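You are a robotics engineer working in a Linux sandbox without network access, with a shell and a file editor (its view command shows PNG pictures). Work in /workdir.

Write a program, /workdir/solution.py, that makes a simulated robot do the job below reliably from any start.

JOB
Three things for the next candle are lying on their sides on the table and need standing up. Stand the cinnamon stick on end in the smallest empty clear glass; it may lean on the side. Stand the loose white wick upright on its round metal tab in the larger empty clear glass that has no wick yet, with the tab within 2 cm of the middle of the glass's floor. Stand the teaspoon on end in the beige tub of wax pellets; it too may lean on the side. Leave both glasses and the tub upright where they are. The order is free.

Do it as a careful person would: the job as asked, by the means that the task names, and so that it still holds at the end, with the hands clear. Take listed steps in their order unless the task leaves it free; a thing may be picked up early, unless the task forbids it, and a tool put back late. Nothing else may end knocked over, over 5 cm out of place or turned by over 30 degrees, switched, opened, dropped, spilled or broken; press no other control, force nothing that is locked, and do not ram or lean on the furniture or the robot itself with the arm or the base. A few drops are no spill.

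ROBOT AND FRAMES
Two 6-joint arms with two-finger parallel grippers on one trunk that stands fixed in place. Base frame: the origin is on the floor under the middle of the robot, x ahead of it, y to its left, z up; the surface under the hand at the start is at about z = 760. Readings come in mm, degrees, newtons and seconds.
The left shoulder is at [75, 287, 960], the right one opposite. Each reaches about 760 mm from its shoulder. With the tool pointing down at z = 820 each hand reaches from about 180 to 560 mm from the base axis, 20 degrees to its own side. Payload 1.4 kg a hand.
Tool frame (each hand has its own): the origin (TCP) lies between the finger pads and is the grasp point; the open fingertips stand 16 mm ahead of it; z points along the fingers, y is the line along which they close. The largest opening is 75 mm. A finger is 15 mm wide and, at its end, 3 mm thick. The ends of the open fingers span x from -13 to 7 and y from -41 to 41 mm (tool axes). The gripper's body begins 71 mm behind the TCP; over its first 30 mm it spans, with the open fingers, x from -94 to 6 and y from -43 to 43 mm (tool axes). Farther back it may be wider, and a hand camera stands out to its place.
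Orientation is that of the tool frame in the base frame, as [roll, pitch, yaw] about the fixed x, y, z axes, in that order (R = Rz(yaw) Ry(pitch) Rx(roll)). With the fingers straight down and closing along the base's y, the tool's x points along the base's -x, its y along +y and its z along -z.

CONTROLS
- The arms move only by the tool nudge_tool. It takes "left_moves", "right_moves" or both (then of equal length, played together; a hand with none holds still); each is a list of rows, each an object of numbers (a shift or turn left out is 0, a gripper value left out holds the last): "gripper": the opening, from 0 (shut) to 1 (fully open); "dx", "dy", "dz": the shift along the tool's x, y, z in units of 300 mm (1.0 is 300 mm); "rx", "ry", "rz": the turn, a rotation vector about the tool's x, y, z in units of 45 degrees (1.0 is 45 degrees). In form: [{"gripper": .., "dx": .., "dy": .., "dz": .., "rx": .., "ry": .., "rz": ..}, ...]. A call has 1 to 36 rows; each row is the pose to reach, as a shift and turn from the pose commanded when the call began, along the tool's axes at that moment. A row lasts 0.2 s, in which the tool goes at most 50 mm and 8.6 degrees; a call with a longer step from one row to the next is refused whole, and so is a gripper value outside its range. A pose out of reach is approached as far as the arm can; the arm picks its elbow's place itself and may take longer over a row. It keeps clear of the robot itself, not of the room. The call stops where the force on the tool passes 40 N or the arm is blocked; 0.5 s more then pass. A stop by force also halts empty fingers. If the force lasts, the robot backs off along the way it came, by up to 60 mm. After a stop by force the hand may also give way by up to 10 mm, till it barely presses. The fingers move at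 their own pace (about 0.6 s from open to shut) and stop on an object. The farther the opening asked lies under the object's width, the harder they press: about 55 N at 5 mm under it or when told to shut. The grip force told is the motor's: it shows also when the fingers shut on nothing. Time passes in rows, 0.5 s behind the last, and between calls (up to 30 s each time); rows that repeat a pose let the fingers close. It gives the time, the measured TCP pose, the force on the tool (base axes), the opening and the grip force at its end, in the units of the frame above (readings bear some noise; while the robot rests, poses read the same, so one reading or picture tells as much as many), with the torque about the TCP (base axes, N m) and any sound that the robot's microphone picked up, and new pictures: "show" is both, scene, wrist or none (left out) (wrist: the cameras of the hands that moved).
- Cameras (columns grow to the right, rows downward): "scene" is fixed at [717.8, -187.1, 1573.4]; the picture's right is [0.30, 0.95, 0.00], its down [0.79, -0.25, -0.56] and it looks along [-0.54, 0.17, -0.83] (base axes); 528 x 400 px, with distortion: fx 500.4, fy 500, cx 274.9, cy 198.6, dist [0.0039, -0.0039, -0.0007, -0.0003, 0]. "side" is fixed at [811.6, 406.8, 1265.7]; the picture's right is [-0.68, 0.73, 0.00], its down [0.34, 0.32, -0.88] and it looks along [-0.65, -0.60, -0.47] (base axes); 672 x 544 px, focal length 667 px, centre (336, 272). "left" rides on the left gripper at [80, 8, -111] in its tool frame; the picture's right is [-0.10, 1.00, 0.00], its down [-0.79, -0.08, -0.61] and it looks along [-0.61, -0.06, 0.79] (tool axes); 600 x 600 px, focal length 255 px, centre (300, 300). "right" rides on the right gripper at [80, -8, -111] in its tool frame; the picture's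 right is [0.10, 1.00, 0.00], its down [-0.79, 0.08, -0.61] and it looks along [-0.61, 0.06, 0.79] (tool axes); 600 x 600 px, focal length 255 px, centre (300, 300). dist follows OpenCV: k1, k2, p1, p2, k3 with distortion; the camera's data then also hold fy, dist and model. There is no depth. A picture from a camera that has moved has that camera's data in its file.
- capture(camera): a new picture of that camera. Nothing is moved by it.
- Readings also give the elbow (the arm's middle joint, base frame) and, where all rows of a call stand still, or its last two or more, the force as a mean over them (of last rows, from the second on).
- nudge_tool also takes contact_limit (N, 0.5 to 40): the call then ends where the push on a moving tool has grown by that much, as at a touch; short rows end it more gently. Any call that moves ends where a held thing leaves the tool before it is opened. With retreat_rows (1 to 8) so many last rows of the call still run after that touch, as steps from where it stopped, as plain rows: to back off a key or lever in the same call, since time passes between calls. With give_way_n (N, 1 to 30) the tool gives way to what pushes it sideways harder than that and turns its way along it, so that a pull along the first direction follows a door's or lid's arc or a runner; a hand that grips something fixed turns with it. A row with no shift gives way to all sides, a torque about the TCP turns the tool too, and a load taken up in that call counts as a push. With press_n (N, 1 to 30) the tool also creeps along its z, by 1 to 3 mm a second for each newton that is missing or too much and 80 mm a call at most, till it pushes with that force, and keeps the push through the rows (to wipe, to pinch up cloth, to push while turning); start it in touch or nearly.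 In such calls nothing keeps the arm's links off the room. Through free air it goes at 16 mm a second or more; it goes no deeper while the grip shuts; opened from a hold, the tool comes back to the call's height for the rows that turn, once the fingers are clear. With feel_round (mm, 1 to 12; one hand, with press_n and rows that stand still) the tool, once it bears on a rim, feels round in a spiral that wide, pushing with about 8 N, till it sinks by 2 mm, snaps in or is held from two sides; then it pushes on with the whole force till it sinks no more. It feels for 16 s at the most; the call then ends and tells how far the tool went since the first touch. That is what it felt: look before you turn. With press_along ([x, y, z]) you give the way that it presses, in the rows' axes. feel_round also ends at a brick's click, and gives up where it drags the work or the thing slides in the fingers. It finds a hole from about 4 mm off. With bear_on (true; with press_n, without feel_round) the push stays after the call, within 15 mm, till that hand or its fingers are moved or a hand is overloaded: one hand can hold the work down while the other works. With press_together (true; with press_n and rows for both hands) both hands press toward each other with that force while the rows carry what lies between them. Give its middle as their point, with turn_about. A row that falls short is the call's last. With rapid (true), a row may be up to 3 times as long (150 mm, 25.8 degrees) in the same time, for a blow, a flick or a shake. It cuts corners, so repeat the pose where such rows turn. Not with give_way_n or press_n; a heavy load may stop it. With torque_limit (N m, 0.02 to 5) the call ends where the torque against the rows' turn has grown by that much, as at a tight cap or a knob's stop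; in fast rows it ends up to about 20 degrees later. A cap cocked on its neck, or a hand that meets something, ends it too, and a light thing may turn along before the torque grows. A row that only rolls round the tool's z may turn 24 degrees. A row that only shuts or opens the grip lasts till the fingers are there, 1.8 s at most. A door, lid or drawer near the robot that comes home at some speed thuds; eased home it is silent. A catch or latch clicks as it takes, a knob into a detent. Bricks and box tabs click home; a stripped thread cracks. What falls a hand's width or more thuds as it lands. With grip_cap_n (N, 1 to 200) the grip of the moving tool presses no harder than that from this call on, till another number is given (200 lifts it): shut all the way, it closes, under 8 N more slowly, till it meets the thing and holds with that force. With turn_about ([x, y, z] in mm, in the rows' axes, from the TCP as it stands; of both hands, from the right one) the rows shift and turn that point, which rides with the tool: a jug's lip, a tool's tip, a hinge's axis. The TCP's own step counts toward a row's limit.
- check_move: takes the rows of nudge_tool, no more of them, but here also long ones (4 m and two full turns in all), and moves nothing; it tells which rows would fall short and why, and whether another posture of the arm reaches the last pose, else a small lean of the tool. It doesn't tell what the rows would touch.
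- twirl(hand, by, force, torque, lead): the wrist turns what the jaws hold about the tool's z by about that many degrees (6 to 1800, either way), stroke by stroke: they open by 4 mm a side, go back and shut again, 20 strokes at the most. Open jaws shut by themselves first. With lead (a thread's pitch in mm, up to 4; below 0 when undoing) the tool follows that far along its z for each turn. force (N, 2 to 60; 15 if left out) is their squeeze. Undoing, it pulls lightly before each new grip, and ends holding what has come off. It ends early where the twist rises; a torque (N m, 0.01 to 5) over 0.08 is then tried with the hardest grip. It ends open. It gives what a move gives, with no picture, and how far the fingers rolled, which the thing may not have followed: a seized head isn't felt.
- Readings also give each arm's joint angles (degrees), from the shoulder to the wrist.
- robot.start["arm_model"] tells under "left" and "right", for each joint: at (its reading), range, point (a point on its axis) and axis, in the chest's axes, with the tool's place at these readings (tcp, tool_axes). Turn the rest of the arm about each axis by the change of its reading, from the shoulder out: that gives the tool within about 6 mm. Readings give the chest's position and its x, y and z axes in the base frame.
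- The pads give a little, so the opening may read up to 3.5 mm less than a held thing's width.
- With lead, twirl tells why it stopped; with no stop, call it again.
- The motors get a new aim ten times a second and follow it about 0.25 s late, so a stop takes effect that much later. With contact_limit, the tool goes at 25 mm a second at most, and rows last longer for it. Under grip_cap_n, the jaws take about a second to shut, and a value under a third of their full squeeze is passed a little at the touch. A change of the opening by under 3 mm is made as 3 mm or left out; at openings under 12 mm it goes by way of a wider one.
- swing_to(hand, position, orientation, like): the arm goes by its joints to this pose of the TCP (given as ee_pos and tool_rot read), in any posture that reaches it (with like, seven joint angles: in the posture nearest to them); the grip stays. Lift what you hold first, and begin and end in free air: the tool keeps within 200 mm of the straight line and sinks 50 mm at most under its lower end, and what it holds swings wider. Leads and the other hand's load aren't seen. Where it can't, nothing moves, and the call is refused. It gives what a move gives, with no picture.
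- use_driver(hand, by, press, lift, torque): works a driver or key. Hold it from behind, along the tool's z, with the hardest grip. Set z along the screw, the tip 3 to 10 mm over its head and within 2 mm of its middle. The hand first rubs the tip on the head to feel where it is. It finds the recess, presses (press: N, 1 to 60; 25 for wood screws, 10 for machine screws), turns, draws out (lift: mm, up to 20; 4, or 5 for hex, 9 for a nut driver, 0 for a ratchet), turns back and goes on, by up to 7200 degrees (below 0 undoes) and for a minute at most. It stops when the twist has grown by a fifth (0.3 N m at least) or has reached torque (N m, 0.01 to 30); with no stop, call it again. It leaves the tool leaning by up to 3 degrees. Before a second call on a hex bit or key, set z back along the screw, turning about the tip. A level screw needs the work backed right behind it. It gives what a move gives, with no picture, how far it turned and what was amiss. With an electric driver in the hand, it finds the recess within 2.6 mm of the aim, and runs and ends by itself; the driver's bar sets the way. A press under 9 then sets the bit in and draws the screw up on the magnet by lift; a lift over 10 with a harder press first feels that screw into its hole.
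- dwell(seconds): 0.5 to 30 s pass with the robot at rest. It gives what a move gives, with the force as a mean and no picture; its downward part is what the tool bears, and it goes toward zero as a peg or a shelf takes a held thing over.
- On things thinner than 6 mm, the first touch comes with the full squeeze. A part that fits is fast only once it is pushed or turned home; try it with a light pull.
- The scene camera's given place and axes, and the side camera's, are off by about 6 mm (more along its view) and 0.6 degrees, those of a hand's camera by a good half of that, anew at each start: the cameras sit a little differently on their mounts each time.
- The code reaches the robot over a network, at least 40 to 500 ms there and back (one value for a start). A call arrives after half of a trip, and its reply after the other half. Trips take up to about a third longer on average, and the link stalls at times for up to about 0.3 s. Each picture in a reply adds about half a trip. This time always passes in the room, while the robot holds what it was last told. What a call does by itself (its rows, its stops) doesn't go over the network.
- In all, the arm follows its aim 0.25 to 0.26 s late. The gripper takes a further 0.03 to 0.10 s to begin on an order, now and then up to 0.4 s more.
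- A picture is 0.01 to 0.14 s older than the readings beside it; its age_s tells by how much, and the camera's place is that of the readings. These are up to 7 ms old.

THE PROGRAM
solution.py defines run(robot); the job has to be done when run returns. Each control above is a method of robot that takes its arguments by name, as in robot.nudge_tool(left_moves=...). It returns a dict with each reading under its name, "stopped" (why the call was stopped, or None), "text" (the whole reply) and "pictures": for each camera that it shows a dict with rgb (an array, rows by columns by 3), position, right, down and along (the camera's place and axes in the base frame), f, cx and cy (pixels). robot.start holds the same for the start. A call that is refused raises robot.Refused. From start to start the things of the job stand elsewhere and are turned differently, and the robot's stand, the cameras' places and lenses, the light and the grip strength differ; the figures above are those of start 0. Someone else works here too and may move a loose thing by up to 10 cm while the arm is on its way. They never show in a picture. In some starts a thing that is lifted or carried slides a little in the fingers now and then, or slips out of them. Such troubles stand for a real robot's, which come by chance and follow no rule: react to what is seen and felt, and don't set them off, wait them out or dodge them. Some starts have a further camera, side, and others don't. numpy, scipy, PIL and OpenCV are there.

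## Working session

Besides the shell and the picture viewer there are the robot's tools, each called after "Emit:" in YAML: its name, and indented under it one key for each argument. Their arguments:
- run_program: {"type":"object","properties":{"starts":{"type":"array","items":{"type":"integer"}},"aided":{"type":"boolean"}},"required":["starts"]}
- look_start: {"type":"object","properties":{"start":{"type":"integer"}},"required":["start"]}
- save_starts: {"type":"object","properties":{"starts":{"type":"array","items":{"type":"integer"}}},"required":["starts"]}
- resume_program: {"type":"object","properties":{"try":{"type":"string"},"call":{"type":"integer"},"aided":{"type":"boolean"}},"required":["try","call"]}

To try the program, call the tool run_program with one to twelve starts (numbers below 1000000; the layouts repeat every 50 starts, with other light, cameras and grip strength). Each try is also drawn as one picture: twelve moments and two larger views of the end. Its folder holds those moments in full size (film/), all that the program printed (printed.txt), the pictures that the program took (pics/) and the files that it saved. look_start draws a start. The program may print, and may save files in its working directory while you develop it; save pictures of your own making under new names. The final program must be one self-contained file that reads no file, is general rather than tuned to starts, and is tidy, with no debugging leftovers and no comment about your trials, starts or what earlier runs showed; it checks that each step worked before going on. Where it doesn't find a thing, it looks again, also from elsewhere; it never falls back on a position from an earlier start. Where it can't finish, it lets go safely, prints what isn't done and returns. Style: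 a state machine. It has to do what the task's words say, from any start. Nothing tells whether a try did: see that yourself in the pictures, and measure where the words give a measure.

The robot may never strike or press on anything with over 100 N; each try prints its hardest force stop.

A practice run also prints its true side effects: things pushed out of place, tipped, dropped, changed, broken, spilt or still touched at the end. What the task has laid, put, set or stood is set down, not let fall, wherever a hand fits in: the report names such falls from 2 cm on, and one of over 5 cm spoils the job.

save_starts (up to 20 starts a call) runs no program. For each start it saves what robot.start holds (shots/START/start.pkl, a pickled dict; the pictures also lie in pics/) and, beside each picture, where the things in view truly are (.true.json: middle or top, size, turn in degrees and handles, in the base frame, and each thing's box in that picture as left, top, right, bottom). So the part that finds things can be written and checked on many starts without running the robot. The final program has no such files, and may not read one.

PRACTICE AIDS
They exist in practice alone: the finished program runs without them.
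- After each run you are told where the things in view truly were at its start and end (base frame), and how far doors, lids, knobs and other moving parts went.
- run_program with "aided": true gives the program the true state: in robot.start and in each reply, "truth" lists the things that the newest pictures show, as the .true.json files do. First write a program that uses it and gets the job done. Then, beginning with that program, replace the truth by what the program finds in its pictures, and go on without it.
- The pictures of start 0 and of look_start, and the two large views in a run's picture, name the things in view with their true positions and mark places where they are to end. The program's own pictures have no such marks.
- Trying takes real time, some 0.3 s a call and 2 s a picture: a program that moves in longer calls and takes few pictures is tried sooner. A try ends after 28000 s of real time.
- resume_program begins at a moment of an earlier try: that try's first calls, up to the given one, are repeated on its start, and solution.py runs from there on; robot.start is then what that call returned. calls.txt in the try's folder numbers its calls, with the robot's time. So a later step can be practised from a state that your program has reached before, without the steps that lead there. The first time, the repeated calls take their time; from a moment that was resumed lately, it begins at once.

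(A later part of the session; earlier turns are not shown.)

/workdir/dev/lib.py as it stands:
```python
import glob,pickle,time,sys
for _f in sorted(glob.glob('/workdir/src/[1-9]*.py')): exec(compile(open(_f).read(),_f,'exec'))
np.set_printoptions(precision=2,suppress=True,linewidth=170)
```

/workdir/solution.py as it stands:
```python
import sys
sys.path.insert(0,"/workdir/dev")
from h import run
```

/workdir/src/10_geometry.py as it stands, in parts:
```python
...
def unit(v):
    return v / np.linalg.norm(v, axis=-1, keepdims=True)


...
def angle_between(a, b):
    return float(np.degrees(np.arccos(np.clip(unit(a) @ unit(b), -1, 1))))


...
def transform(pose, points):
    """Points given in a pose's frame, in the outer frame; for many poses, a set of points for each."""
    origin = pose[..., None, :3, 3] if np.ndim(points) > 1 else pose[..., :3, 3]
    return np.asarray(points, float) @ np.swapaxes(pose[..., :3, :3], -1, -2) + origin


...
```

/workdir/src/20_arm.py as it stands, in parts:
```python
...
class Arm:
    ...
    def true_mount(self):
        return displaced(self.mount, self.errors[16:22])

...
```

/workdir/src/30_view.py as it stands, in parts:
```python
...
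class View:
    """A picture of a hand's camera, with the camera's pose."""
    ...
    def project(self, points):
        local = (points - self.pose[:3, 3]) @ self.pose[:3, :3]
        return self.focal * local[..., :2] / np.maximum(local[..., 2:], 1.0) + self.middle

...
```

```bash
cd /workdir && ls runs && cat runs/010_start10/log.txt | cut -c1-170 | head -150
```

```text
004_start0
005_start3
006_start7
007_start5
008_start0
008_start8
009_start10
009_start11
009_start12
009_start13
009_start14
009_start15
009_start16
009_start17
009_start18
009_start19
009_start20
009_start21
010_start10
010_start11
010_start12
010_start13
0s c0 survey 
   tub 0.38 [470.1 140.8 760.0] err[0.4 -1.3]
   small gl 0.48 [483.4 -8.1 760.0] err[0.7 -1.2]
   larger g 0.44 [565.1 -165.4 760.0] err[1.4 -1.5]
   teaspoon 0.80 [310.6 256.1 767.0] err[-0.0 1.0 0.0] tilt 90.0 yaw 104 | true 0 103.0 [760.0, 774.0]
   cinnamon 0.84 [317.7 38.5 765.0] err[1.0 0.4 0.0] tilt 90.0 yaw 76 | true 0 -104.0 [760.0, 769.0]
   wick 0.78 [358.8 -41.5 765.0] err[0.1 -1.6 0.0] tilt 93.3 yaw -90 | true 93 -90.0 [755.0, 774.0]
84s c38 choose 
84s c38 approach teaspoon left lean 20 bearing 280.0
   pic17 left n=379 corr[-1.1 0.5 -0.4 -0.0 0.0 0.2] w=29.0
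   teaspoon 0.88 [310.8 256.1 767.0] err[0.1 1.0 0.0] tilt 90.0 yaw 103 | true 0 103.0 [760.0, 774.0]
   !!MOVED teaspoon [312.0, 255.0, 767.0] -> [302.0, 330.0, 767.0] 103.0 103.0 between 120.3 123.6
   pic18 left n=247 corr[-1.3 1.0 -0.3 0.0 0.1 0.2] w=29.0
   teaspoon 0.72 [300.3 331.8 767.0] err[-0.4 1.6 0.0] tilt 90.0 yaw 104 | true 0 103.0 [760.0, 774.0]
124s c44 choose 
124s c44 approach teaspoon left lean 20 bearing 280.0
   pic19 left n=361 corr[-1.0 -0.6 -0.6 -0.1 0.1 -0.1] w=29.0
   teaspoon 0.88 [300.9 331.4 767.0] err[0.2 1.3 0.0] tilt 90.0 yaw 104 | true 0 103.0 [760.0, 774.0]
   pic20 left n=243 corr[-2.0 -0.1 -0.3 -0.0 0.2 -0.0] w=29.0
   teaspoon 0.91 [300.7 331.3 767.0] err[-0.0 1.1 0.0] tilt 90.0 yaw 104 | true 0 103.0 [760.0, 774.0]
133s c50 grasp 
   touch 0.4 steps 7 miss [0.7 1.0 0.5 0.5 0.0 -0.2]
   pic21 left n=381 corr[-1.5 -0.4 -0.7 -0.1 0.1 -0.1] w=7.8
   teaspoon 0.83 [301.0 332.3 870.3] err[-0.7 4.1 0.3] tilt 82.8 yaw 103 | true 1 103.0 [862.0, 879.0]
152s c62 carry 
161s c65 align 
   pic22 left n=86 corr[-0.3 0.6 -0.0 -0.1 -0.2 0.0] w=7.8
   pic23 right n=472 corr[0.3 1.2 0.3 -0.0 0.0 0.1] w=0.6
   teaspoon 0.19 REJ [466.0 146.0 946.4] err[-3.6 4.8 -1.6] tilt 3.1 yaw -136 | true 91 -58.0 [878.0, 1018.0]
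   INTERRUPTED the teaspoon is not seen in the hand
166s c68 recover 
   pic24 left n=93 corr[0.1 1.0 -0.0 -0.1 -0.2 -0.1] w=7.8
   pic25 right n=510 corr[-0.5 2.7 -0.2 -0.1 0.0 0.1] w=0.6
   teaspoon 0.27 REJ [473.5 147.2 947.1] err[3.8 6.0 -0.9] tilt 4.0 yaw 42 | true 91 -59.0 [878.0, 1018.0]
169s c71 survey 
   !!MOVED teaspoon [471.0, 141.0, 948.0] -> [335.0, 300.0, 995.0] -59.0 177.0 between 171.6 176.2
   !!MOVED teaspoon [335.0, 300.0, 996.0] -> [233.0, 260.0, 971.0] 177.0 -162.0 between 181.0 183.1
   !!MOVED teaspoon [233.0, 260.0, 971.0] -> [290.0, 101.0, 954.0] -162.0 173.0 between 183.1 186.6
   !!MOVED teaspoon [290.0, 101.0, 954.0] -> [286.0, 101.0, 943.0] 173.0 104.0 between 186.6 191.7
   !!MOVED teaspoon [286.0, 101.0, 943.0] -> [446.0, 55.0, 950.0] 104.0 146.0 between 191.7 195.7
   !!MOVED teaspoon [446.0, 55.0, 950.0] -> [543.0, 234.0, 969.0] 146.0 92.0 between 195.7 199.7
   !!MOVED teaspoon [543.0, 234.0, 969.0] -> [432.0, 190.0, 935.0] 92.0 -88.0 between 199.7 207.4
   !!MOVED teaspoon [432.0, 190.0, 935.0] -> [373.0, 174.0, 931.0] -88.0 -157.0 between 207.4 211.9
   !!MOVED teaspoon [373.0, 174.0, 931.0] -> [409.0, 137.0, 937.0] -157.0 -161.0 between 211.9 215.6
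   !!MOVED teaspoon [409.0, 137.0, 937.0] -> [343.0, 299.0, 995.0] -161.0 178.0 between 215.6 218.9
   tub 0.39 [469.9 140.7 760.0] err[0.3 -1.4]
   small gl 0.49 [483.7 -8.4 760.0] err[1.0 -1.5]
   larger g 0.50 [564.9 -165.4 760.0] err[1.2 -1.6]
   teaspoon 0.40 REJ [358.6 -49.7 767.0] err[18.9 -349.8 -227.0] tilt 90.0 yaw -90 | true 48 178.0 [937.0, 1051.0]
   cinnamon 0.82 [317.7 38.6 765.0] err[1.0 0.5 0.0] tilt 90.0 yaw 76 | true 0 -104.0 [760.0, 769.0]
   wick 0.81 [358.8 -41.7 765.0] err[0.1 -1.8 0.0] tilt 93.3 yaw -90 | true 93 -90.0 [755.0, 774.0]
257s c109 choose 
257s c109 approach cinnamon stick left lean 20 bearing 320.0
   !!MOVED teaspoon [341.0, 300.0, 994.0] -> [456.0, 304.0, 767.0] 178.0 179.0 between 257.1 278.2
   text: heard: thud
   pic42 left n=327 corr[0.5 1.8 -0.1 0.0 0.0 0.2] w=38.6
   cinnamon 0.80 [317.8 37.9 765.0] err[1.0 -0.2 0.0] tilt 90.0 yaw -104 | true 0 -104.0 [760.0, 769.0]
   pic43 left n=285 corr[-0.1 2.1 -0.3 0.1 0.1 0.1] w=38.6
   cinnamon 0.85 [318.0 37.9 765.0] err[1.3 -0.2 0.0] tilt 90.0 yaw -104 | true 0 -104.0 [760.0, 769.0]
288s c115 grasp 
   touch 1.1 steps 8 miss [1.8 -1.0 1.4 -0.6 -0.3 0.2]
   pic44 left n=296 corr[0.0 1.4 -0.5 0.0 0.1 0.1] w=18.0
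   cinnamon 0.71 [317.4 30.9 850.4] err[-0.3 -8.2 -17.6] tilt 77.3 yaw -104 | true 1 -104.0 [862.0, 873.0]
315s c133 carry 
326s c137 align 
   pic45 left n=159 corr[0.5 1.7 0.4 -0.1 -0.4 0.1] w=18.0
   pic46 right n=590 corr[1.0 -0.3 0.6 0.1 -0.2 -0.0] w=0.6
   cinnamon 0.34 REJ [486.5 -11.9 889.8] err[1.8 -3.0 -5.2] tilt 3.2 yaw 136 | true 91 -33.0 [853.0, 937.0]
   INTERRUPTED the cinnamon stick is not seen in the hand
329s c140 recover 
   pic47 left n=241 corr[0.3 1.6 -0.2 -0.1 -0.4 0.1] w=18.0
   pic48 right n=480 corr[0.4 0.5 0.8 0.0 -0.3 0.1] w=0.6
   cinnamon 0.32 REJ [483.3 -10.7 897.3] err[0.6 -1.9 -6.7] tilt 2.8 yaw -45 | true 90 118.0 [862.0, 946.0]
335s c144 survey 
   !!MOVED cinnamon stick [484.0, -9.0, 904.0] -> [347.0, 299.0, 1008.0] 110.0 179.0 between 336.9 340.6
   !!MOVED cinnamon stick [347.0, 299.0, 1009.0] -> [249.0, 282.0, 974.0] 179.0 159.0 between 344.8 347.0
   !!MOVED cinnamon stick [249.0, 282.0, 974.0] -> [312.0, 115.0, 959.0] 159.0 133.0 between 347.0 350.5
   !!MOVED cinnamon stick [312.0, 115.0, 959.0] -> [467.0, 54.0, 959.0] 133.0 109.0 between 350.5 354.1
   !!MOVED cinnamon stick [467.0, 54.0, 959.0] -> [422.0, 201.0, 944.0] 109.0 -128.0 between 354.1 360.1
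   !!MOVED cinnamon stick [422.0, 201.0, 944.0] -> [380.0, 177.0, 945.0] -128.0 167.0 between 360.1 364.4
   !!MOVED cinnamon stick [380.0, 177.0, 945.0] -> [419.0, 153.0, 948.0] 167.0 158.0 between 364.4 368.2
   !!MOVED cinnamon stick [419.0, 153.0, 948.0] -> [352.0, 299.0, 1004.0] 158.0 178.0 between 368.2 371.5
   tub 0.35 [470.5 141.0 760.0] err[0.8 -1.1]
   small gl 0.41 [483.5 -8.1 760.0] err[0.8 -1.2]
   larger g 0.43 [565.0 -165.4 760.0] err[1.2 -1.6]
   teaspoon 0.70 [453.1 304.9 767.0] err[-1.5 0.7 0.0] tilt 90.0 yaw 176 | true 18 179.0 [756.0, 779.0]
   cinnamon 0.38 REJ [473.3 297.9 765.0] err[122.6 -1.2 -239.0] tilt 90.0 yaw 172 | true 47 178.0 [970.0, 1038.0]
   wick 0.79 [358.8 -41.5 765.0] err[0.1 -1.6 0.0] tilt 93.3 yaw -90 | true 93 -90.0 [755.0, 774.0]
399s c174 choose 
399s c174 approach teaspoon left lean -18 bearing 0.0 lay [405.0 295.0]
   text: heard: thud
   pic61 left n=229 corr[-0.7 0.3 0.0 -0.0 -0.1 -0.1] w=29.3
   teaspoon 0.89 [457.6 301.0 767.0] 
   pic62 left n=167 corr[-1.2 1.9 0.1 -0.0 -0.0 0.2] w=29.3
   teaspoon 0.92 [458.2 300.8 767.0] 
432s c180 grasp 
   !!MOVED cinnamon stick [352.0, 299.0, 1004.0] -> [463.0, 281.0, 765.0] 178.0 -177.0 between 398.7 434.5
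   touch 6.7 steps 15 miss [1.7 0.0 7.4 -0.2 -0.3 -0.2]
   INTERRUPTED the fingers did not get down to the table
461s c201 recover 
464s c202 survey 
   tub 0.38 [470.2 141.0 760.0] 
   small gl 0.47 [483.6 -8.1 760.0] 
   larger g 0.43 [564.9 -165.3 760.0] 
   teaspoon 0.76 [455.3 300.7 767.0] 
   cinnamon 0.73 [460.5 281.1 765.0] 
   wick 0.75 [358.8 -41.4 765.0] 
546s c239 choose 
546s c239 approach wick right lean 0 bearing 0.0 lay [380.0 -30.0]
   pic79 right n=384 corr[-0.6 -0.2 -0.4 -0.1 0.2 -0.1] w=22.6
   wick 0.87 [359.0 -39.9 765.0] 
   pic80 right n=284 corr[-0.1 -1.0 -0.2 -0.1 0.2 -0.2] w=22.6
   wick 0.92 [358.8 -40.0 765.0] 
587s c245 grasp 
   touch -0.8 steps 8 miss [0.1 0.3 -0.6 -0.0 -0.2 0.0]
   pic81 right n=289 corr[-0.9 -0.0 -1.0 -0.2 0.1 0.1] w=1.2
   wick 0.64 [357.2 -39.1 798.6] 
607s c258 lay 
   touch -0.6 steps 4 miss [0.4 0.4 -0.6 0.0 -0.1 0.0]
   pic82 right n=504 corr[0.0 -0.4 -0.8 -0.1 0.1 0.0] w=23.5
   wick 0.91 [380.5 -30.5 765.0] 
627s c270 choose 
627s c270 approach wick right lean 20 bearing 320.0
   pic83 right n=491 corr[-0.2 -0.0 -0.4 -0.0 0.1 -0.1] w=23.5
   wick 0.88 [381.1 -31.5 765.0] 
   pic84 right n=465 corr[-1.1 0.5 -0.6 -0.1 0.0 0.1] w=23.5
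   wick 0.92 [381.1 -31.7 765.0] 
643s c276 grasp 
   touch -0.3 steps 8 miss [0.3 -1.0 -0.1 -0.8 -0.2 0.0]
   pic85 right n=522 corr[-0.6 0.7 -1.1 -0.1 -0.0 0.1] w=1.2
   wick 0.76 [384.7 -36.4 850.5] 
664s c289 carry 
681s c296 align 
   pic86 right n=36 corr[0.1 0.9 0.4 -0.1 -0.1 0.0] w=1.4
   pic87 left n=481 corr[1.0 0.8 0.9 -0.0 -0.2 0.1] w=0.0
   wick 0.28 REJ [576.0 -168.6 925.9] 
   INTERRUPTED the wick is not seen in the hand
684s c299 recover 
   pic88 right n=36 corr[-0.2 0.6 0.6 -0.0 -0.1 -0.0] w=1.4
   wick 0.33 REJ [566.9 -162.7 942.6] 
684s c300 survey 
   text: heard: thud
   INTERRUPTED the right arm stopped: stopped in row 7 (right hand): the held thing left the tool; the commanded pose is now the measured one
736s c322 recover 
736s c322 survey 
   tub 0.37 [470.6 140.9 760.0] 
   small gl 0.44 [483.6 -8.3 760.0] 
   larger g 0.42 [565.0 -165.4 760.0] 
   teaspoon 0.71 [456.2 300.8 767.0] 
   cinnamon 0.72 [460.9 281.0 765.0] 
```

```bash
cd /workdir && ls runs/010_start10 runs/010_start10/pics | head -30; grep -c . runs/010_start1*/log.txt; grep -h "MOVED" runs/010_start1[123]/log.txt | awk '{print}' | grep -v ", 9[0-9][0-9].0\]\|, 10[0-9][0-9].0\]" | cut -c1-150; python3 - <<'E'
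import sys;sys.path.insert(0,'dev')
from lib import *
import lib
d=pickle.load(open('runs/010_start10/dev.pkl','rb'))
print(d['views'][21].keys()); print(d['views'][21]['truth']['teaspoon'])
E
```

```text
runs/010_start10:
calls.txt
dev.pkl
film
film.png
log.txt
pics
printed.txt
solution.py

runs/010_start10/pics:
000_left.json
000_left.png
000_right.json
000_right.png
000_scene.json
000_scene.png
000_side.json
000_side.png
009_left.json
009_left.png
011_left.json
011_left.png
014_left.json
014_left.png
016_left.json
016_left.png
019_left.json
019_left.png
022_left.json
runs/010_start10/log.txt:226
runs/010_start11/log.txt:329
runs/010_start12/log.txt:297
runs/010_start13/log.txt:388
   !!MOVED teaspoon [385.0, 298.0, 767.0] -> [385.0, 294.0, 767.0] -180.0 177.0 between 413.9 439.3
   !!MOVED cinnamon stick [319.0, 264.0, 769.0] -> [332.0, 277.0, 765.0] 137.0 137.0 between 470.9 472.5
   !!MOVED cinnamon stick [333.0, 276.0, 765.0] -> [325.0, 276.0, 765.0] 137.0 141.0 between 480.2 484.8
dict_keys(['k', 'arm', 'joints', 'width', 'state', 'rod', 'hold', 'carrier', 'tool', 'truth', 'known', 'pose', 'focal', 'middle'])
{'name': 'teaspoon', 'centre': [471.0, 140.0, 948.0], 'size': [140.0, 29.0, 14.0], 'yaw': -56.0, 'tilt': 91, 'foot_top_z': [878.0, 1018.0], 'handles': [[471.0, 140.0, 968.0]], 't': 160.8}
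```

```bash
cd /workdir && cat > dev/rv.py <<'E'
"""replay recorded views of a harness run"""
import sys;sys.path.insert(0,'/workdir/dev')
from lib import *
import lib,__main__
NAMES={'wick':'tabbed wick','cinnamon stick':'cinnamon stick','teaspoon':'teaspoon','tub':'wax pellet tub','small glass':'votive glass','larger glass':'spare jar'}
MAKE={'wick':make_wick,'cinnamon stick':make_stick,'teaspoon':make_spoon}
class Run:
    def __init__(s,name):
        s.dir=glob.glob(f'/workdir/runs/{name}')[0];d=pickle.load(open(s.dir+'/dev.pkl','rb'));s.recs={r['k']:r for r in d['views']};s.GI=d['GI'];s.arms={a.name:a for a in d['arms']}
        s.files=[f for f in sorted(glob.glob(s.dir+'/pics/*.png'),key=lambda f:int(f.split('/')[-1].split('_')[0])) if not f.split('/')[-1].startswith('000')];s.cache={}
    def view(s,k):
        if k not in s.cache:
            r=s.recs[k];v=View.__new__(View);v.rgb=np.ascontiguousarray(cv2.imread(s.files[k-1])[...,::-1]);assert r['arm'] in s.files[k-1]
            v.focal,v.middle,v.arm,v.joints,v.width,v.pose,v.cues=r['focal'],r['middle'],s.arms[r['arm']],r['joints'],r['width'],r['pose'],{};s.cache[k]=v
        return s.cache[k]
    def truth(s,k,name):
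        t=s.recs[k]['truth'].get(NAMES[name]);return t and transform(s.GI,t['centre'])
def crop(v,centre,half=70,zoom=4,marks=()):
    c=v.project(np.array(centre,float));M=np.array([[zoom,0,zoom*(half-c[0])],[0,zoom,zoom*(half-c[1])]])
    im=cv2.warpAffine(v.rgb[...,::-1],M,(2*half*zoom,2*half*zoom),flags=cv2.INTER_CUBIC)
    for pts,col in marks:
        for p in v.project(np.atleast_2d(pts)): cv2.circle(im,tuple((M@[*p,1]).round().astype(int).tolist()),1,col,-1)
    return im
def mont(ims,cols,path='/tmp/m.png'):
    ims=list(ims)
    while len(ims)%cols: ims.append(ims[0]*0)
    cv2.imwrite(path,np.vstack([np.hstack(ims[i:i+cols]) for i in range(0,len(ims),cols)]))
E
cat > dev/v1.py <<'E'
from rv import *
R=Run(sys.argv[1]);ims=[]
for k in map(int,sys.argv[2:]):
    r=R.recs[k];v=R.view(k);im=np.ascontiguousarray(v.rgb[:480,:,::-1]).copy()
    if r['hold'] is not None:
        rod=MAKE[r['rod']]();P=r['tool']@r['hold']
        for p in v.project(transform(P,rod.spine[[0,-1]])): cv2.circle(im,tuple(p.round().astype(int).tolist()),2,(0,0,255),-1)
    cv2.putText(im,f"{k} {r['arm']} {r['state']}",(3,15),0,.5,(0,0,255),1);ims.append(im)
mont(ims,3)
E
rm -f /tmp/m.png; python3 dev/v1.py 010_start10 21 22 23 44 45 46 85 86 87
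```

```text
(no output)
```

View /tmp/m.png

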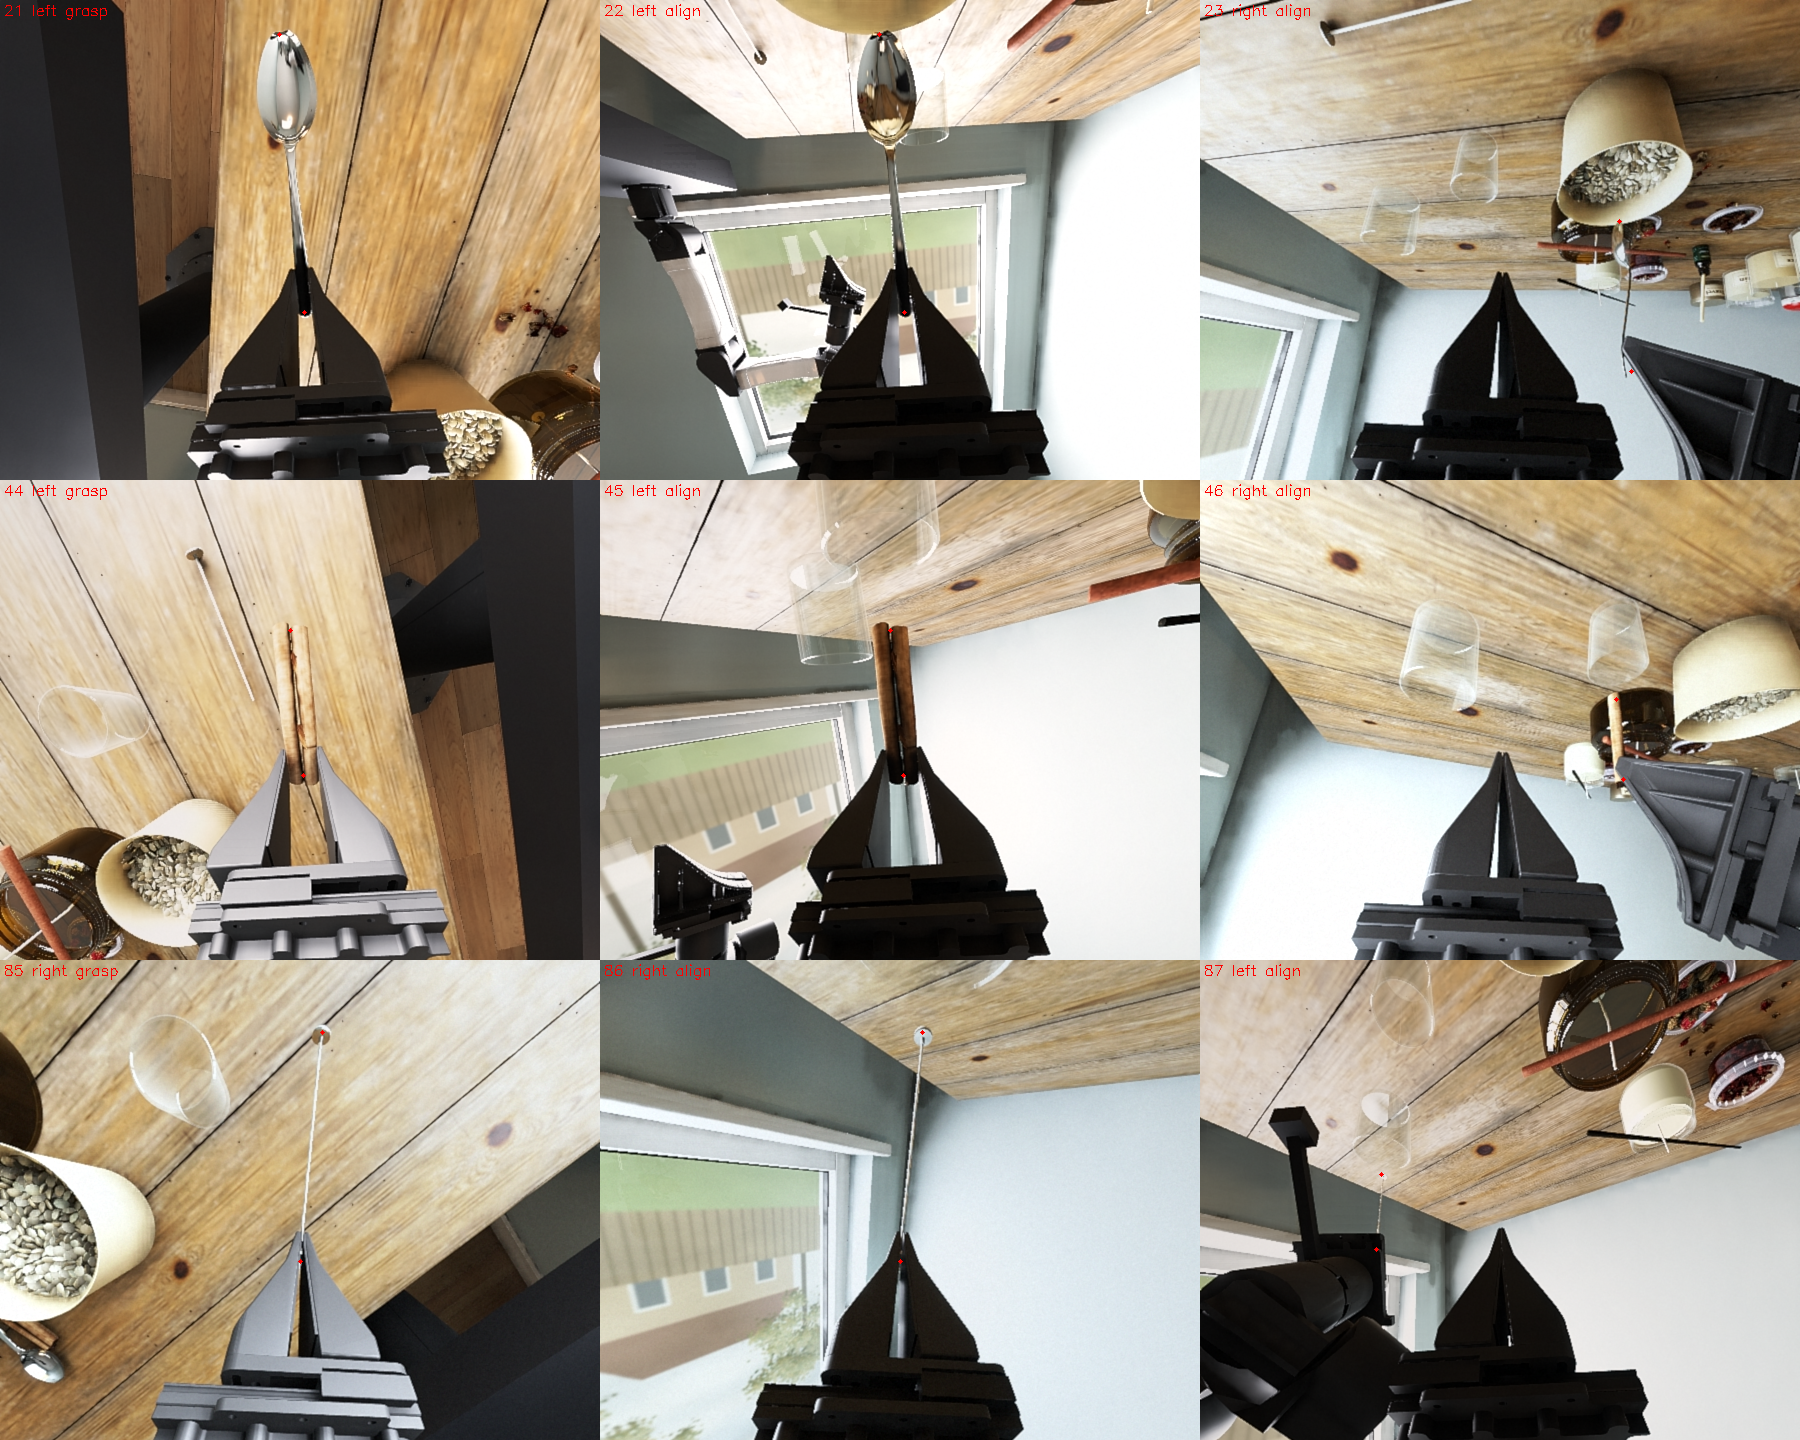

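```bash
cd /workdir && cat > dev/v2.py <<'E'
from rv import *
for name in sys.argv[1:]:
    R=Run(name);print(name);last=None
    for k,r in R.recs.items():
        for n in MAKE:
            t=r['truth'].get(NAMES[n])
            if t and t['centre'][2]>790 and r['tool'] is not None:
                for an,a in R.arms.items():
                    if r['arm']==an:
                        T=r['pose']@np.linalg.inv(a.true_mount())
                        c=transform(np.linalg.inv(T),transform(R.GI,t['centre']))
                        if np.linalg.norm(c)<80: print(k,r['state'],n[:6],an,c.round(1),r['width'],'tilt',t['tilt'],'' if r['hold'] is None else r['hold'][:3,3].round(1))
E
python3 dev/v2.py 010_start10 010_start11 010_start12 010_start13 | cut -c1-110 | awk '{ if ($2=="survey") {c++; if (c%3) next}; print }' | head -150
```

```text
010_start10
21 grasp teaspo left [40.9  0.8 28.5] 7.8 tilt 1 [44.8  0.  27.8]
22 align teaspo left [42.8 -0.3 28.8] 7.8 tilt 91 [44.8  0.  27.8]
24 recover teaspo left [43.1 -0.8 28.3] 7.8 tilt 91 [44.8  0.  27.8]
28 survey teaspo left [41.   0.8 33.1] 7.8 tilt 36 
31 survey teaspo left [39.   0.3 36.2] 7.8 tilt 44 
44 grasp cinnam left [25.5 -0.3 25. ] 18.0 tilt 1 [27.2  0.  23.5]
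45 align cinnam left [26.2 -0.7 23.9] 18.0 tilt 91 [27.2  0.  23.5]
47 recover cinnam left [26.2 -0.  24.2] 18.0 tilt 90 [27.2  0.  23.5]
49 survey cinnam left [25.3  0.2 27.2] 18.3 tilt 21 
52 survey cinnam left [24.5  0.1 29.5] 18.3 tilt 39 
010_start11
19 grasp teaspo left [47.8  0.4 20.2] 8.2 tilt 1 [46.7  0.  19. ]
20 align teaspo left [49.8  2.4 18.5] 8.2 tilt 90 [46.7  0.  19. ]
22 recover teaspo left [50.1 -0.1 18. ] 8.2 tilt 90 [46.7  0.  19. ]
24 survey teaspo left [48.8 -0.4 20.2] 8.2 tilt 7 
27 survey teaspo left [49.6 -0.2 20.5] 8.2 tilt 37 
30 survey teaspo left [49.7 -0.4 20.2] 8.2 tilt 51 
42 grasp cinnam left [ 2.9  0.3 15.1] 17.9 tilt 1 [ 1.2  0.  13.2]
46 grasp cinnam left [27.2  0.3 25.4] 17.9 tilt 2 [27.2  0.  23.5]
47 align cinnam left [27.1 -0.1 24.6] 17.9 tilt 91 [27.2  0.  23.5]
49 recover cinnam left [27.4  0.1 24.2] 17.9 tilt 90 [27.2  0.  23.5]
52 survey cinnam left [26.4 -0.  26.2] 18.3 tilt 29 
55 survey cinnam left [27.4  0.6 25. ] 18.3 tilt 59 
65 grasp teaspo left [7.8 2.7 7.6] 2.3 tilt 68 [ 5.1  1.3 13. ]
69 grasp teaspo left [42.8  3.9 38.3] 0.8 tilt 93 [44.8  0.  27.8]
70 recover teaspo left [42.6  3.3 39. ] 0.8 tilt 93 [44.8  0.  27.8]
72 survey teaspo left [42.1  4.8 39.7] 0.8 tilt 82 
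75 survey teaspo left [40.7  4.2 40.7] 0.8 tilt 82 
78 survey teaspo left [41.6  4.1 40.9] 0.8 tilt 109 
89 grasp cinnam left [-9.8  0.3 18.9] 17.6 tilt 179 [-14.7  -0.   17.9]
93 grasp cinnam left [26.9 -0.2 25.4] 17.9 tilt 179 [27.2  0.  23.5]
94 align cinnam left [26.8 -0.9 23.6] 17.9 tilt 89 [27.2  0.  23.5]
96 recover cinnam left [26.9 -0.  24.3] 17.9 tilt 90 [27.2  0.  23.5]
100 survey cinnam left [26.9  0.2 25.7] 18.3 tilt 151 
103 survey cinnam left [27.1  0.3 25.7] 18.3 tilt 146 
116 grasp wick right [15.2 -0.7 13.4] 1.6 tilt 93 [15.   0.  13.1]
120 grasp wick left [38.1  0.7 32.7] 1.2 tilt 92 [41.2  0.  31.5]
121 align wick left [39.8  0.5 31.6] 1.2 tilt 1 [41.2  0.  31.5]
123 recover wick left [39.9  1.  32.3] 1.2 tilt 1 [41.2  0.  31.5]
125 align wick left [39.9  1.5 30.7] 1.2 tilt 3 [38.5 -2.3 32.5]
127 recover wick left [39.5  0.6 31.1] 1.2 tilt 3 [38.5 -2.3 32.5]
129 survey wick left [38.3 -1.  32.6] 1.6 tilt 73 
132 survey wick left [39.6  0.2 32.1] 1.6 tilt 60 
141 survey wick left [38.7 -0.5 31.9] 1.6 tilt 73 
144 survey wick left [39.2 -0.2 32.4] 1.6 tilt 44 
147 survey wick left [39.7  0.6 31.6] 1.6 tilt 30 
158 survey wick left [38.8  0.1 32. ] 1.6 tilt 63 
161 survey wick left [38.8 -0.3 32.1] 1.6 tilt 61 
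164 survey wick left [39.7  0.5 31.6] 1.6 tilt 61 
175 survey wick left [39.7  0.2 31.9] 1.6 tilt 45 
178 survey wick left [39.6  0.1 31.8] 1.6 tilt 64 
187 survey wick left [39.4  0.5 31.8] 1.6 tilt 64 
190 survey wick left [39.7  1.3 31.9] 1.6 tilt 60 
010_start12
19 grasp teaspo left [-23.9   0.8  10.7] 6.4 tilt 0 [-24.   0.  10.]
23 grasp teaspo left [45.9  0.3 29.2] 8.0 tilt 1 [44.8  0.  27.8]
24 align teaspo left [46.1 -0.2 29.3] 8.0 tilt 91 [44.8  0.  27.8]
26 recover teaspo left [46.   0.  29.3] 8.0 tilt 91 [44.8  0.  27.8]
28 survey teaspo left [45.8 -1.1 29.6] 8.0 tilt 21 
31 survey teaspo left [45.5 -0.6 30. ] 8.0 tilt 51 
34 survey teaspo left [45.9 -0.3 29.8] 8.0 tilt 65 
46 grasp cinnam left [-6.4  0.6 16.4] 17.8 tilt 1 [-7.   0.  14.3]
50 grasp cinnam right [26.  -0.8 25.2] 18.1 tilt 0 [27.2 -0.  23.5]
51 align cinnam right [27.2 -0.6 25.5] 18.1 tilt 91 [27.2 -0.  23.5]
53 align cinnam right [26.6 -0.3 25.3] 18.1 tilt 78 [24.4  0.8 41.5]
56 lower cinnam right [26.3 -0.4 25.3] 18.1 tilt 84 [30.   2.1 38.6]
57 recover cinnam right [27.1 -0.3 25.5] 18.1 tilt 84 [27.1  0.8 38. ]
59 align cinnam right [27.   0.1 25.2] 18.1 tilt 90 [28.8  0.7 37.6]
62 lower cinnam right [26.8 -0.3 25. ] 18.1 tilt 92 [32.7 -0.7 36.8]
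67 grasp wick right [41.6 -0.7 24.2] 1.2 tilt 93 [43.8  0.  23.4]
68 align wick right [43.4  0.9 25.7] 1.2 tilt 2 [43.8  0.  23.4]
70 recover wick right [42.9  0.2 24.7] 1.2 tilt 2 [43.8  0.  23.4]
79 survey wick right [42.  -0.3 24.8] 1.4 tilt 70 
82 survey wick right [43.3 -0.8 24.4] 1.4 tilt 37 
86 grasp teaspo left [18.6 -0.  10.6] 6.2 tilt 13 [18.  0. 10.]
90 grasp teaspo left [45.8  1.  30.2] 7.8 tilt 14 [44.8 -0.  27.8]
91 align teaspo left [46.1  0.1 30. ] 7.8 tilt 92 [44.8 -0.  27.8]
92 align wick right [43.1 -0.2 24.3] 1.4 tilt 42 [44.8 -0.  27.8]
93 recover teaspo left [46.   0.1 30. ] 7.8 tilt 92 [44.8 -0.  27.8]
94 recover wick right [43.3 -0.4 24.6] 1.4 tilt 42 [44.8 -0.  27.8]
96 survey teaspo left [44.3 -0.2 30.1] 7.8 tilt 41 
107 survey wick right [43.3 -0.2 25.2] 1.4 tilt 79 
110 survey wick right [42.9 -0.4 24.6] 1.4 tilt 49 
113 survey wick right [43.3 -1.  24.4] 1.4 tilt 36 
122 survey wick right [41.8 -0.5 25.2] 1.4 tilt 70 
125 survey wick right [42.6 -0.4 24.4] 1.4 tilt 37 
136 survey wick right [42.  -0.4 24.6] 1.4 tilt 69 
139 survey wick right [42.2  0.1 24.1] 1.4 tilt 69 
142 survey wick right [42.8 -1.1 24.6] 1.4 tilt 67 
153 survey wick right [41.9 -1.5 25.2] 1.4 tilt 70 
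156 survey wick right [43.5 -1.8 25. ] 1.4 tilt 68 
165 survey wick right [42.8 -0.2 25.1] 1.4 tilt 79 
168 survey wick right [43.8 -1.5 24.2] 1.4 tilt 68 
179 survey wick right [42.9 -0.2 25.3] 1.4 tilt 79 
182 survey wick right [42.6 -1.  24.5] 1.4 tilt 50 
185 survey wick right [42.7 -0.6 24.3] 1.4 tilt 36 
010_start13
19 grasp teaspo left [46.  -0.  29.5] 8.1 tilt 3 [44.8  0.  27.8]
20 align teaspo left [45.5 -0.4 29. ] 8.1 tilt 91 [44.8  0.  27.8]
22 recover teaspo left [45.6 -0.3 29.1] 8.1 tilt 91 [44.8  0.  27.8]
24 survey teaspo left [45.1 -0.2 29.6] 8.1 tilt 35 
27 survey teaspo left [44.5 -0.8 30.6] 8.1 tilt 38 
30 survey teaspo left [45.6 -0.1 30.1] 8.1 tilt 43 
41 grasp cinnam left [24.6  0.3 25. ] 18.0 tilt 1 [27.2  0.  23.5]
42 align cinnam left [25.7  0.  23.7] 18.0 tilt 91 [27.2  0.  23.5]
44 recover cinnam left [26.  -0.5 24.2] 18.0 tilt 90 [27.2  0.  23.5]
48 survey cinnam left [25.8  0.1 25.2] 18.3 tilt 52 
51 survey cinnam left [25.2  0.  25.2] 18.3 tilt 38 
60 grasp teaspo left [ 7.5 -0.1  9. ] 5.7 tilt 9 [3.1 0.  9.6]
89 grasp teaspo left [46.5 -0.1 29.8] 7.8 tilt 19 [44.8  0.  27.8]
90 align teaspo left [46.4  1.  28.9] 7.6 tilt 92 [44.8  0.  27.8]
92 recover teaspo left [46.4  1.1 28.9] 7.6 tilt 92 [44.8  0.  27.8]
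109 grasp teaspo right [-23.7  -1.9  10.5] 6.1 tilt 13 [-24.   0.  10.]
113 grasp teaspo right [44.7 -0.7 29.2] 7.6 tilt 12 [44.8  0.  27.8]
114 align teaspo right [45.4 -1.  28.8] 7.6 tilt 92 [44.8  0.  27.8]
116 recover teaspo right [45.3 -0.4 28.2] 7.6 tilt 92 [44.8  0.  27.8]
126 survey teaspo right [43.5  0.6 29.8] 7.6 tilt 28 
129 survey teaspo right [44.2 -0.3 29.6] 7.6 tilt 54 
132 survey teaspo right [44.4 -1.9 31. ] 7.6 tilt 72 
136 grasp cinnam left [-20.9  -0.5  33.2] 16.8 tilt 0 [-24.7   2.4  34.1]
140 grasp cinnam left [27.6  0.4 26.5] 18.1 tilt 1 [27.2  0.  23.5]
141 align cinnam left [27.2 -0.9 25.3] 18.1 tilt 91 [27.2  0.  23.5]
142 align teaspo right [28.1 -4.2 57.6] 1.5 tilt 91 [27.2  0.  23.5]
143 recover cinnam left [28.1  0.  25.5] 18.0 tilt 90 [27.2  0.  23.5]
144 recover teaspo right [28.6 -3.8 57.4] 1.5 tilt 90 [27.2  0.  23.5]
146 survey cinnam left [27.4  0.2 26.3] 18.3 tilt 35 
149 survey cinnam left [26.7 -1.1 26.1] 18.3 tilt 40 
152 survey cinnam left [28.1 -0.4 26.1] 18.3 tilt 41 
155 survey teaspo right [26.6 -5.  57.8] 1.5 tilt 97 
158 survey teaspo right [27.9 -6.2 57.5] 1.5 tilt 102 
185 grasp cinnam left [-21.7  -0.1  33.6] 16.8 tilt 0 [-24.7   2.4  34.1]
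189 grasp cinnam left [26.6  0.4 25. ] 18.1 tilt 0 [27.2 -0.  23.5]
190 align cinnam left [28.   0.1 24.9] 18.0 tilt 91 [27.2 -0.  23.5]
192 recover cinnam left [27.9  0.1 25.1] 18.0 tilt 89 [27.2 -0.  23.5]
194 survey cinnam left [26.6 -0.5 25.7] 18.3 tilt 25 
197 survey cinnam left [28.5 -0.3 26.2] 18.3 tilt 54 
200 survey cinnam left [28.3  0.4 26.2] 18.3 tilt 66 
```

```bash
cd /workdir && for d in runs/010_*; do stat -c '%y %n' $d/solution.py $d/log.txt $d/film.png | cut -c12-19,36-; tail -1 $d/log.txt; done; du -sh runs; df -h /workdir | tail -1; grep -v "MOVED\|pic" runs/010_start12/log.txt | sed -n 8,110p | cut -c1-150
```

```text
03:36:36 runs/010_start10/solution.py
04:13:17 runs/010_start10/log.txt
00:00:00 runs/010_start10/film.png
cpu 472.113513747
03:36:35 runs/010_start11/solution.py
04:17:51 runs/010_start11/log.txt
00:00:00 runs/010_start11/film.png
cpu 389.56344046
03:36:36 runs/010_start12/solution.py
04:13:11 runs/010_start12/log.txt
00:00:00 runs/010_start12/film.png
cpu 313.438542456
03:36:36 runs/010_start13/solution.py
04:18:06 runs/010_start13/log.txt
00:00:00 runs/010_start13/film.png
cpu 368.970585885
927M	runs
/dev/vda        252G  3.0G   79G   4% /
74s c38 choose 
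74s c38 approach teaspoon left lean 0 bearing 0.0 lay [280.0 220.0]
   teaspoon 0.78 [279.1 212.2 767.0] err[-0.8 1.6 0.0] tilt 90.0 yaw -70 | true 0 -68.0 [760.0, 774.0]
   teaspoon 0.69 [280.5 210.8 767.0] err[0.6 0.1 0.0] tilt 90.0 yaw -69 | true 0 -68.0 [760.0, 774.0]
113s c44 grasp 
   touch 0.6 steps 8 miss [1.2 -0.5 0.7 -0.0 -0.3 -0.0]
   teaspoon 0.55 [274.6 218.2 784.2] err[-6.3 7.6 -25.8] tilt 61.1 yaw -72 | true 0 -69.0 [803.0, 817.0]
135s c62 lay 
   touch 0.4 steps 7 miss [3.0 -0.6 0.6 -0.1 -0.3 -0.1]
   teaspoon 0.69 [283.0 220.1 767.0] err[0.1 0.4 0.0] tilt 90.0 yaw -89 | true 0 -91.0 [760.0, 774.0]
153s c76 choose 
153s c76 approach teaspoon left lean 20 bearing 310.0
   teaspoon 0.87 [281.9 221.1 767.0] err[-1.0 1.5 0.0] tilt 90.0 yaw -91 | true 0 -91.0 [760.0, 774.0]
   teaspoon 0.88 [282.0 221.2 767.0] err[-0.9 1.6 0.0] tilt 90.0 yaw -90 | true 0 -91.0 [760.0, 774.0]
166s c82 grasp 
   touch 0.7 steps 7 miss [2.4 1.1 0.8 0.2 -0.5 0.1]
   teaspoon 0.78 [283.9 215.7 869.0] err[2.0 -4.0 -5.0] tilt 84.8 yaw -90 | true 1 -90.0 [866.0, 881.0]
187s c99 carry 
196s c102 align 
   teaspoon 0.19 REJ [457.7 97.0 933.3] err[23.6 -11.9 -12.7] tilt 22.2 yaw -35 | true 91 10.0 [876.0, 1016.0]
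   INTERRUPTED the teaspoon is not seen in the hand
200s c105 recover 
   teaspoon 0.20 REJ [426.9 108.4 952.6] err[-7.1 -0.5 6.6] tilt 3.0 yaw 93 | true 91 11.0 [876.0, 1016.0]
203s c108 survey 
   tub 0.41 [430.5 109.3 760.0] err[0.5 -1.6]
   small gl 0.48 [464.3 -40.4 760.0] err[1.1 -1.3]
   larger g 0.42 [374.0 -132.6 760.0] err[0.6 -1.3]
   teaspoon 0.38 REJ [310.6 -98.6 767.0] err[-25.2 -401.3 -233.0] tilt 90.0 yaw -89 | true 42 178.0 [948.0, 1052.0]
   cinnamon 0.84 [280.5 -8.9 765.0] err[0.3 0.5 0.0] tilt 90.0 yaw 90 | true 0 -90.0 [760.0, 769.0]
   wick 0.76 [310.4 -90.1 765.0] err[0.1 -0.7 0.0] tilt 93.3 yaw -90 | true 93 -90.0 [755.0, 774.0]
279s c146 choose 
279s c146 approach cinnamon stick left lean -12 bearing 0.0 lay [255.0 -105.0]
   text: heard: thud
   cinnamon 0.77 [280.1 -8.0 765.0] err[-0.1 1.4 0.0] tilt 90.0 yaw 90 | true 0 -90.0 [760.0, 769.0]
   cinnamon 0.73 [279.9 -8.1 765.0] err[-0.3 1.3 0.0] tilt 90.0 yaw 90 | true 0 -90.0 [760.0, 769.0]
314s c152 grasp 
   touch 1.3 steps 7 miss [0.4 -1.7 1.4 -0.4 -0.1 -0.1]
   cinnamon 0.57 [278.3 -3.3 809.2] err[-0.8 3.1 5.2] tilt 95.6 yaw 90 | true 1 -90.0 [799.0, 810.0]
335s c169 lay 
   touch 0.7 steps 7 miss [-0.5 0.3 0.8 0.0 -0.0 -0.0]
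   cinnamon 0.70 [256.6 -102.7 765.0] err[0.3 0.8 0.0] tilt 90.0 yaw 91 | true 0 -90.0 [760.0, 769.0]
353s c183 choose 
353s c183 approach cinnamon stick right lean 20 bearing 100.0
   cinnamon 0.77 [256.7 -104.4 765.0] err[0.4 -0.9 0.0] tilt 90.0 yaw -89 | true 0 -90.0 [760.0, 769.0]
   cinnamon 0.83 [256.5 -104.5 765.0] err[0.2 -1.1 0.0] tilt 90.0 yaw -89 | true 0 -90.0 [760.0, 769.0]
368s c190 grasp 
   touch 0.1 steps 8 miss [0.8 -0.4 0.4 -0.2 -0.1 0.2]
   cinnamon 0.58 [255.9 -110.7 861.9] err[-0.4 -6.3 -7.1] tilt 78.0 yaw -88 | true 0 -88.0 [865.0, 874.0]
386s c203 carry 
396s c208 align 
   cinnamon 0.47 [461.0 -23.8 891.1] err[-4.2 15.3 -2.9] tilt 13.3 yaw 99 | true 91 57.0 [852.0, 936.0]
   small gl 0.48 [463.5 -40.2 760.0] err[0.3 -1.1]
399s c211 carry 
408s c216 align 
   cinnamon 0.48 [465.4 -48.1 888.1] err[-4.9 9.0 -9.9] tilt 6.6 yaw -86 | true 78 -77.0 [856.0, 940.0]
   small gl 0.53 [463.2 -39.8 760.0] err[-0.0 -0.7]
417s c223 lower 
   cinnamon 0.46 [461.5 -36.6 825.7] err[-3.8 10.5 -6.3] tilt 7.1 yaw -64 | true 84 -66.0 [789.0, 874.0]
   INTERRUPTED the cinnamon stick has slid in the fingers
422s c228 recover 
   cinnamon 0.50 [459.7 -39.8 900.5] err[-3.5 9.4 -7.5] tilt 6.2 yaw -82 | true 84 -82.0 [865.0, 950.0]
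   cinnamon 0.50 [459.7 -39.8 900.5] err[-3.5 9.4 -7.5] tilt 6.2 yaw -82 | true 84 -82.0 [865.0, 950.0]
429s c232 carry 
437s c236 align 
   cinnamon 0.55 [466.1 -45.0 888.8] err[-0.1 9.2 -9.2] tilt 1.7 yaw -38 | true 90 53.0 [856.0, 940.0]
   small gl 0.56 [464.0 -40.1 760.0] err[0.7 -1.0]
445s c242 lower 
   cinnamon 0.52 [460.6 -37.8 825.7] err[-2.6 10.3 -6.3] tilt 1.8 yaw 131 | true 92 138.0 [790.0, 874.0]
   touch -2.7 steps 8 miss [1.1 0.2 -2.7 -0.1 -0.1 -0.0]
465s c260 release 
   small gl 0.36 [463.9 -40.3 760.0] err[0.7 -1.2]
   cinnamon 0.49 [471.2 -46.0 804.1] err[3.9 4.1 -4.9] tilt 0.4 yaw 128 | true 90 -87.0 [767.0, 851.0]
479s c267 choose 
479s c267 approach wick right lean 10 bearing 60.0
   wick 0.88 [310.6 -90.2 765.0] err[0.3 -0.8 0.0] tilt 93.3 yaw -90 | true 93 -90.0 [755.0, 774.0]
   wick 0.90 [310.5 -90.3 765.0] err[0.2 -1.0 0.0] tilt 93.3 yaw -90 | true 93 -90.0 [755.0, 774.0]
493s c274 grasp 
   touch -0.0 steps 7 miss [-0.1 -0.9 0.1 -0.3 -0.1 0.1]
   wick 0.72 [311.9 -97.4 870.5] err[0.6 -8.0 0.5] tilt 96.4 yaw -89 | true 93 -158.0 [859.0, 880.0]
510s c286 carry 
517s c288 align 
   wick 0.31 REJ [378.4 -135.8 933.1] err[1.0 -3.6 1.1] tilt 4.0 yaw 59 | true 2 65.0 [872.0, 993.0]
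   INTERRUPTED the wick is not seen in the hand
521s c291 recover 
   wick 0.29 REJ [375.6 -132.1 931.9] err[-0.7 0.1 -0.1] tilt 6.6 yaw 13 | true 2 65.0 [872.0, 992.0]
525s c294 survey 
   tub 0.39 [430.4 109.6 760.0] err[0.4 -1.2]
   small gl 0.38 [463.3 -40.5 760.0] err[0.1 -1.4]
   larger g 0.30 [373.7 -133.2 760.0] err[0.4 -2.0]
   teaspoon 0.74 [440.2 301.3 767.0] err[0.4 0.5 0.0] tilt 90.0 yaw -178 | true 13 -179.0 [757.0, 778.0]
   wick 0.44 REJ [436.4 303.5 765.0] err[101.9 598.8 -241.0] tilt 93.3 yaw -4 | true 59 11.0 [968.0, 1044.0]
584s c324 choose 
584s c324 approach teaspoon left lean 0 bearing 0.0 lay [455.0 295.0]
   teaspoon 0.86 [439.8 301.5 767.0] err[0.1 0.6 0.0] tilt 90.0 yaw -179 | true 13 -179.0 [757.0, 778.0]
   teaspoon 0.89 [442.2 301.4 767.0] err[2.4 0.6 0.0] tilt 90.0 yaw -178 | true 13 -179.0 [757.0, 778.0]
612s c330 grasp 
   touch 0.1 steps 7 miss [-1.9 -0.3 0.2 -0.2 0.5 0.1]
   teaspoon 0.75 [441.1 299.8 800.3] err[-0.7 -1.0 -8.7] tilt 80.9 yaw 180 | true 13 180.0 [798.0, 820.0]
628s c343 lay 
   touch -0.0 steps 5 miss [0.7 0.3 -0.0 0.0 -0.2 -0.0]
   teaspoon 0.87 [454.6 296.4 767.0] err[0.8 1.5 0.0] tilt 90.0 yaw -91 | true 13 -92.0 [757.0, 778.0]
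646s c354 choose 
646s c354 approach teaspoon left lean 20 bearing 30.0
```

```bash
cd /workdir && cat > dev/v3.py <<'E'
from rv import *
ims=[]
for name in sys.argv[2:]:
    R=Run(name)
    for k,r in R.recs.items():
        if r['state']==sys.argv[1] and r['arm']!=r['carrier'] and r['hold'] is not None:
            v=R.view(k);rod=MAKE[r['rod']]();P=r['tool']@r['hold'];d=P[:3,3]-v.pose[:3,3]
            im=crop(v,P[:3,3]-[0,0,30],100,2,[(transform(P,rod.spine[[0,-1]]),(0,0,255))])
            cv2.putText(im,f"{name[-2:]}/{k} d{np.linalg.norm(d):.0f} el{90-angle_between(d,-UP):.0f} side{abs(unit(d*[1,1,0])@r['tool'][:3,1]):.2f}",(3,15),0,.5,(0,0,255),1);ims.append(im)
mont(ims[:20],5)
E
rm -f /tmp/m.png; python3 dev/v3.py align 010_start10 010_start11 010_start12 010_start13
```

```text
(no output)
```

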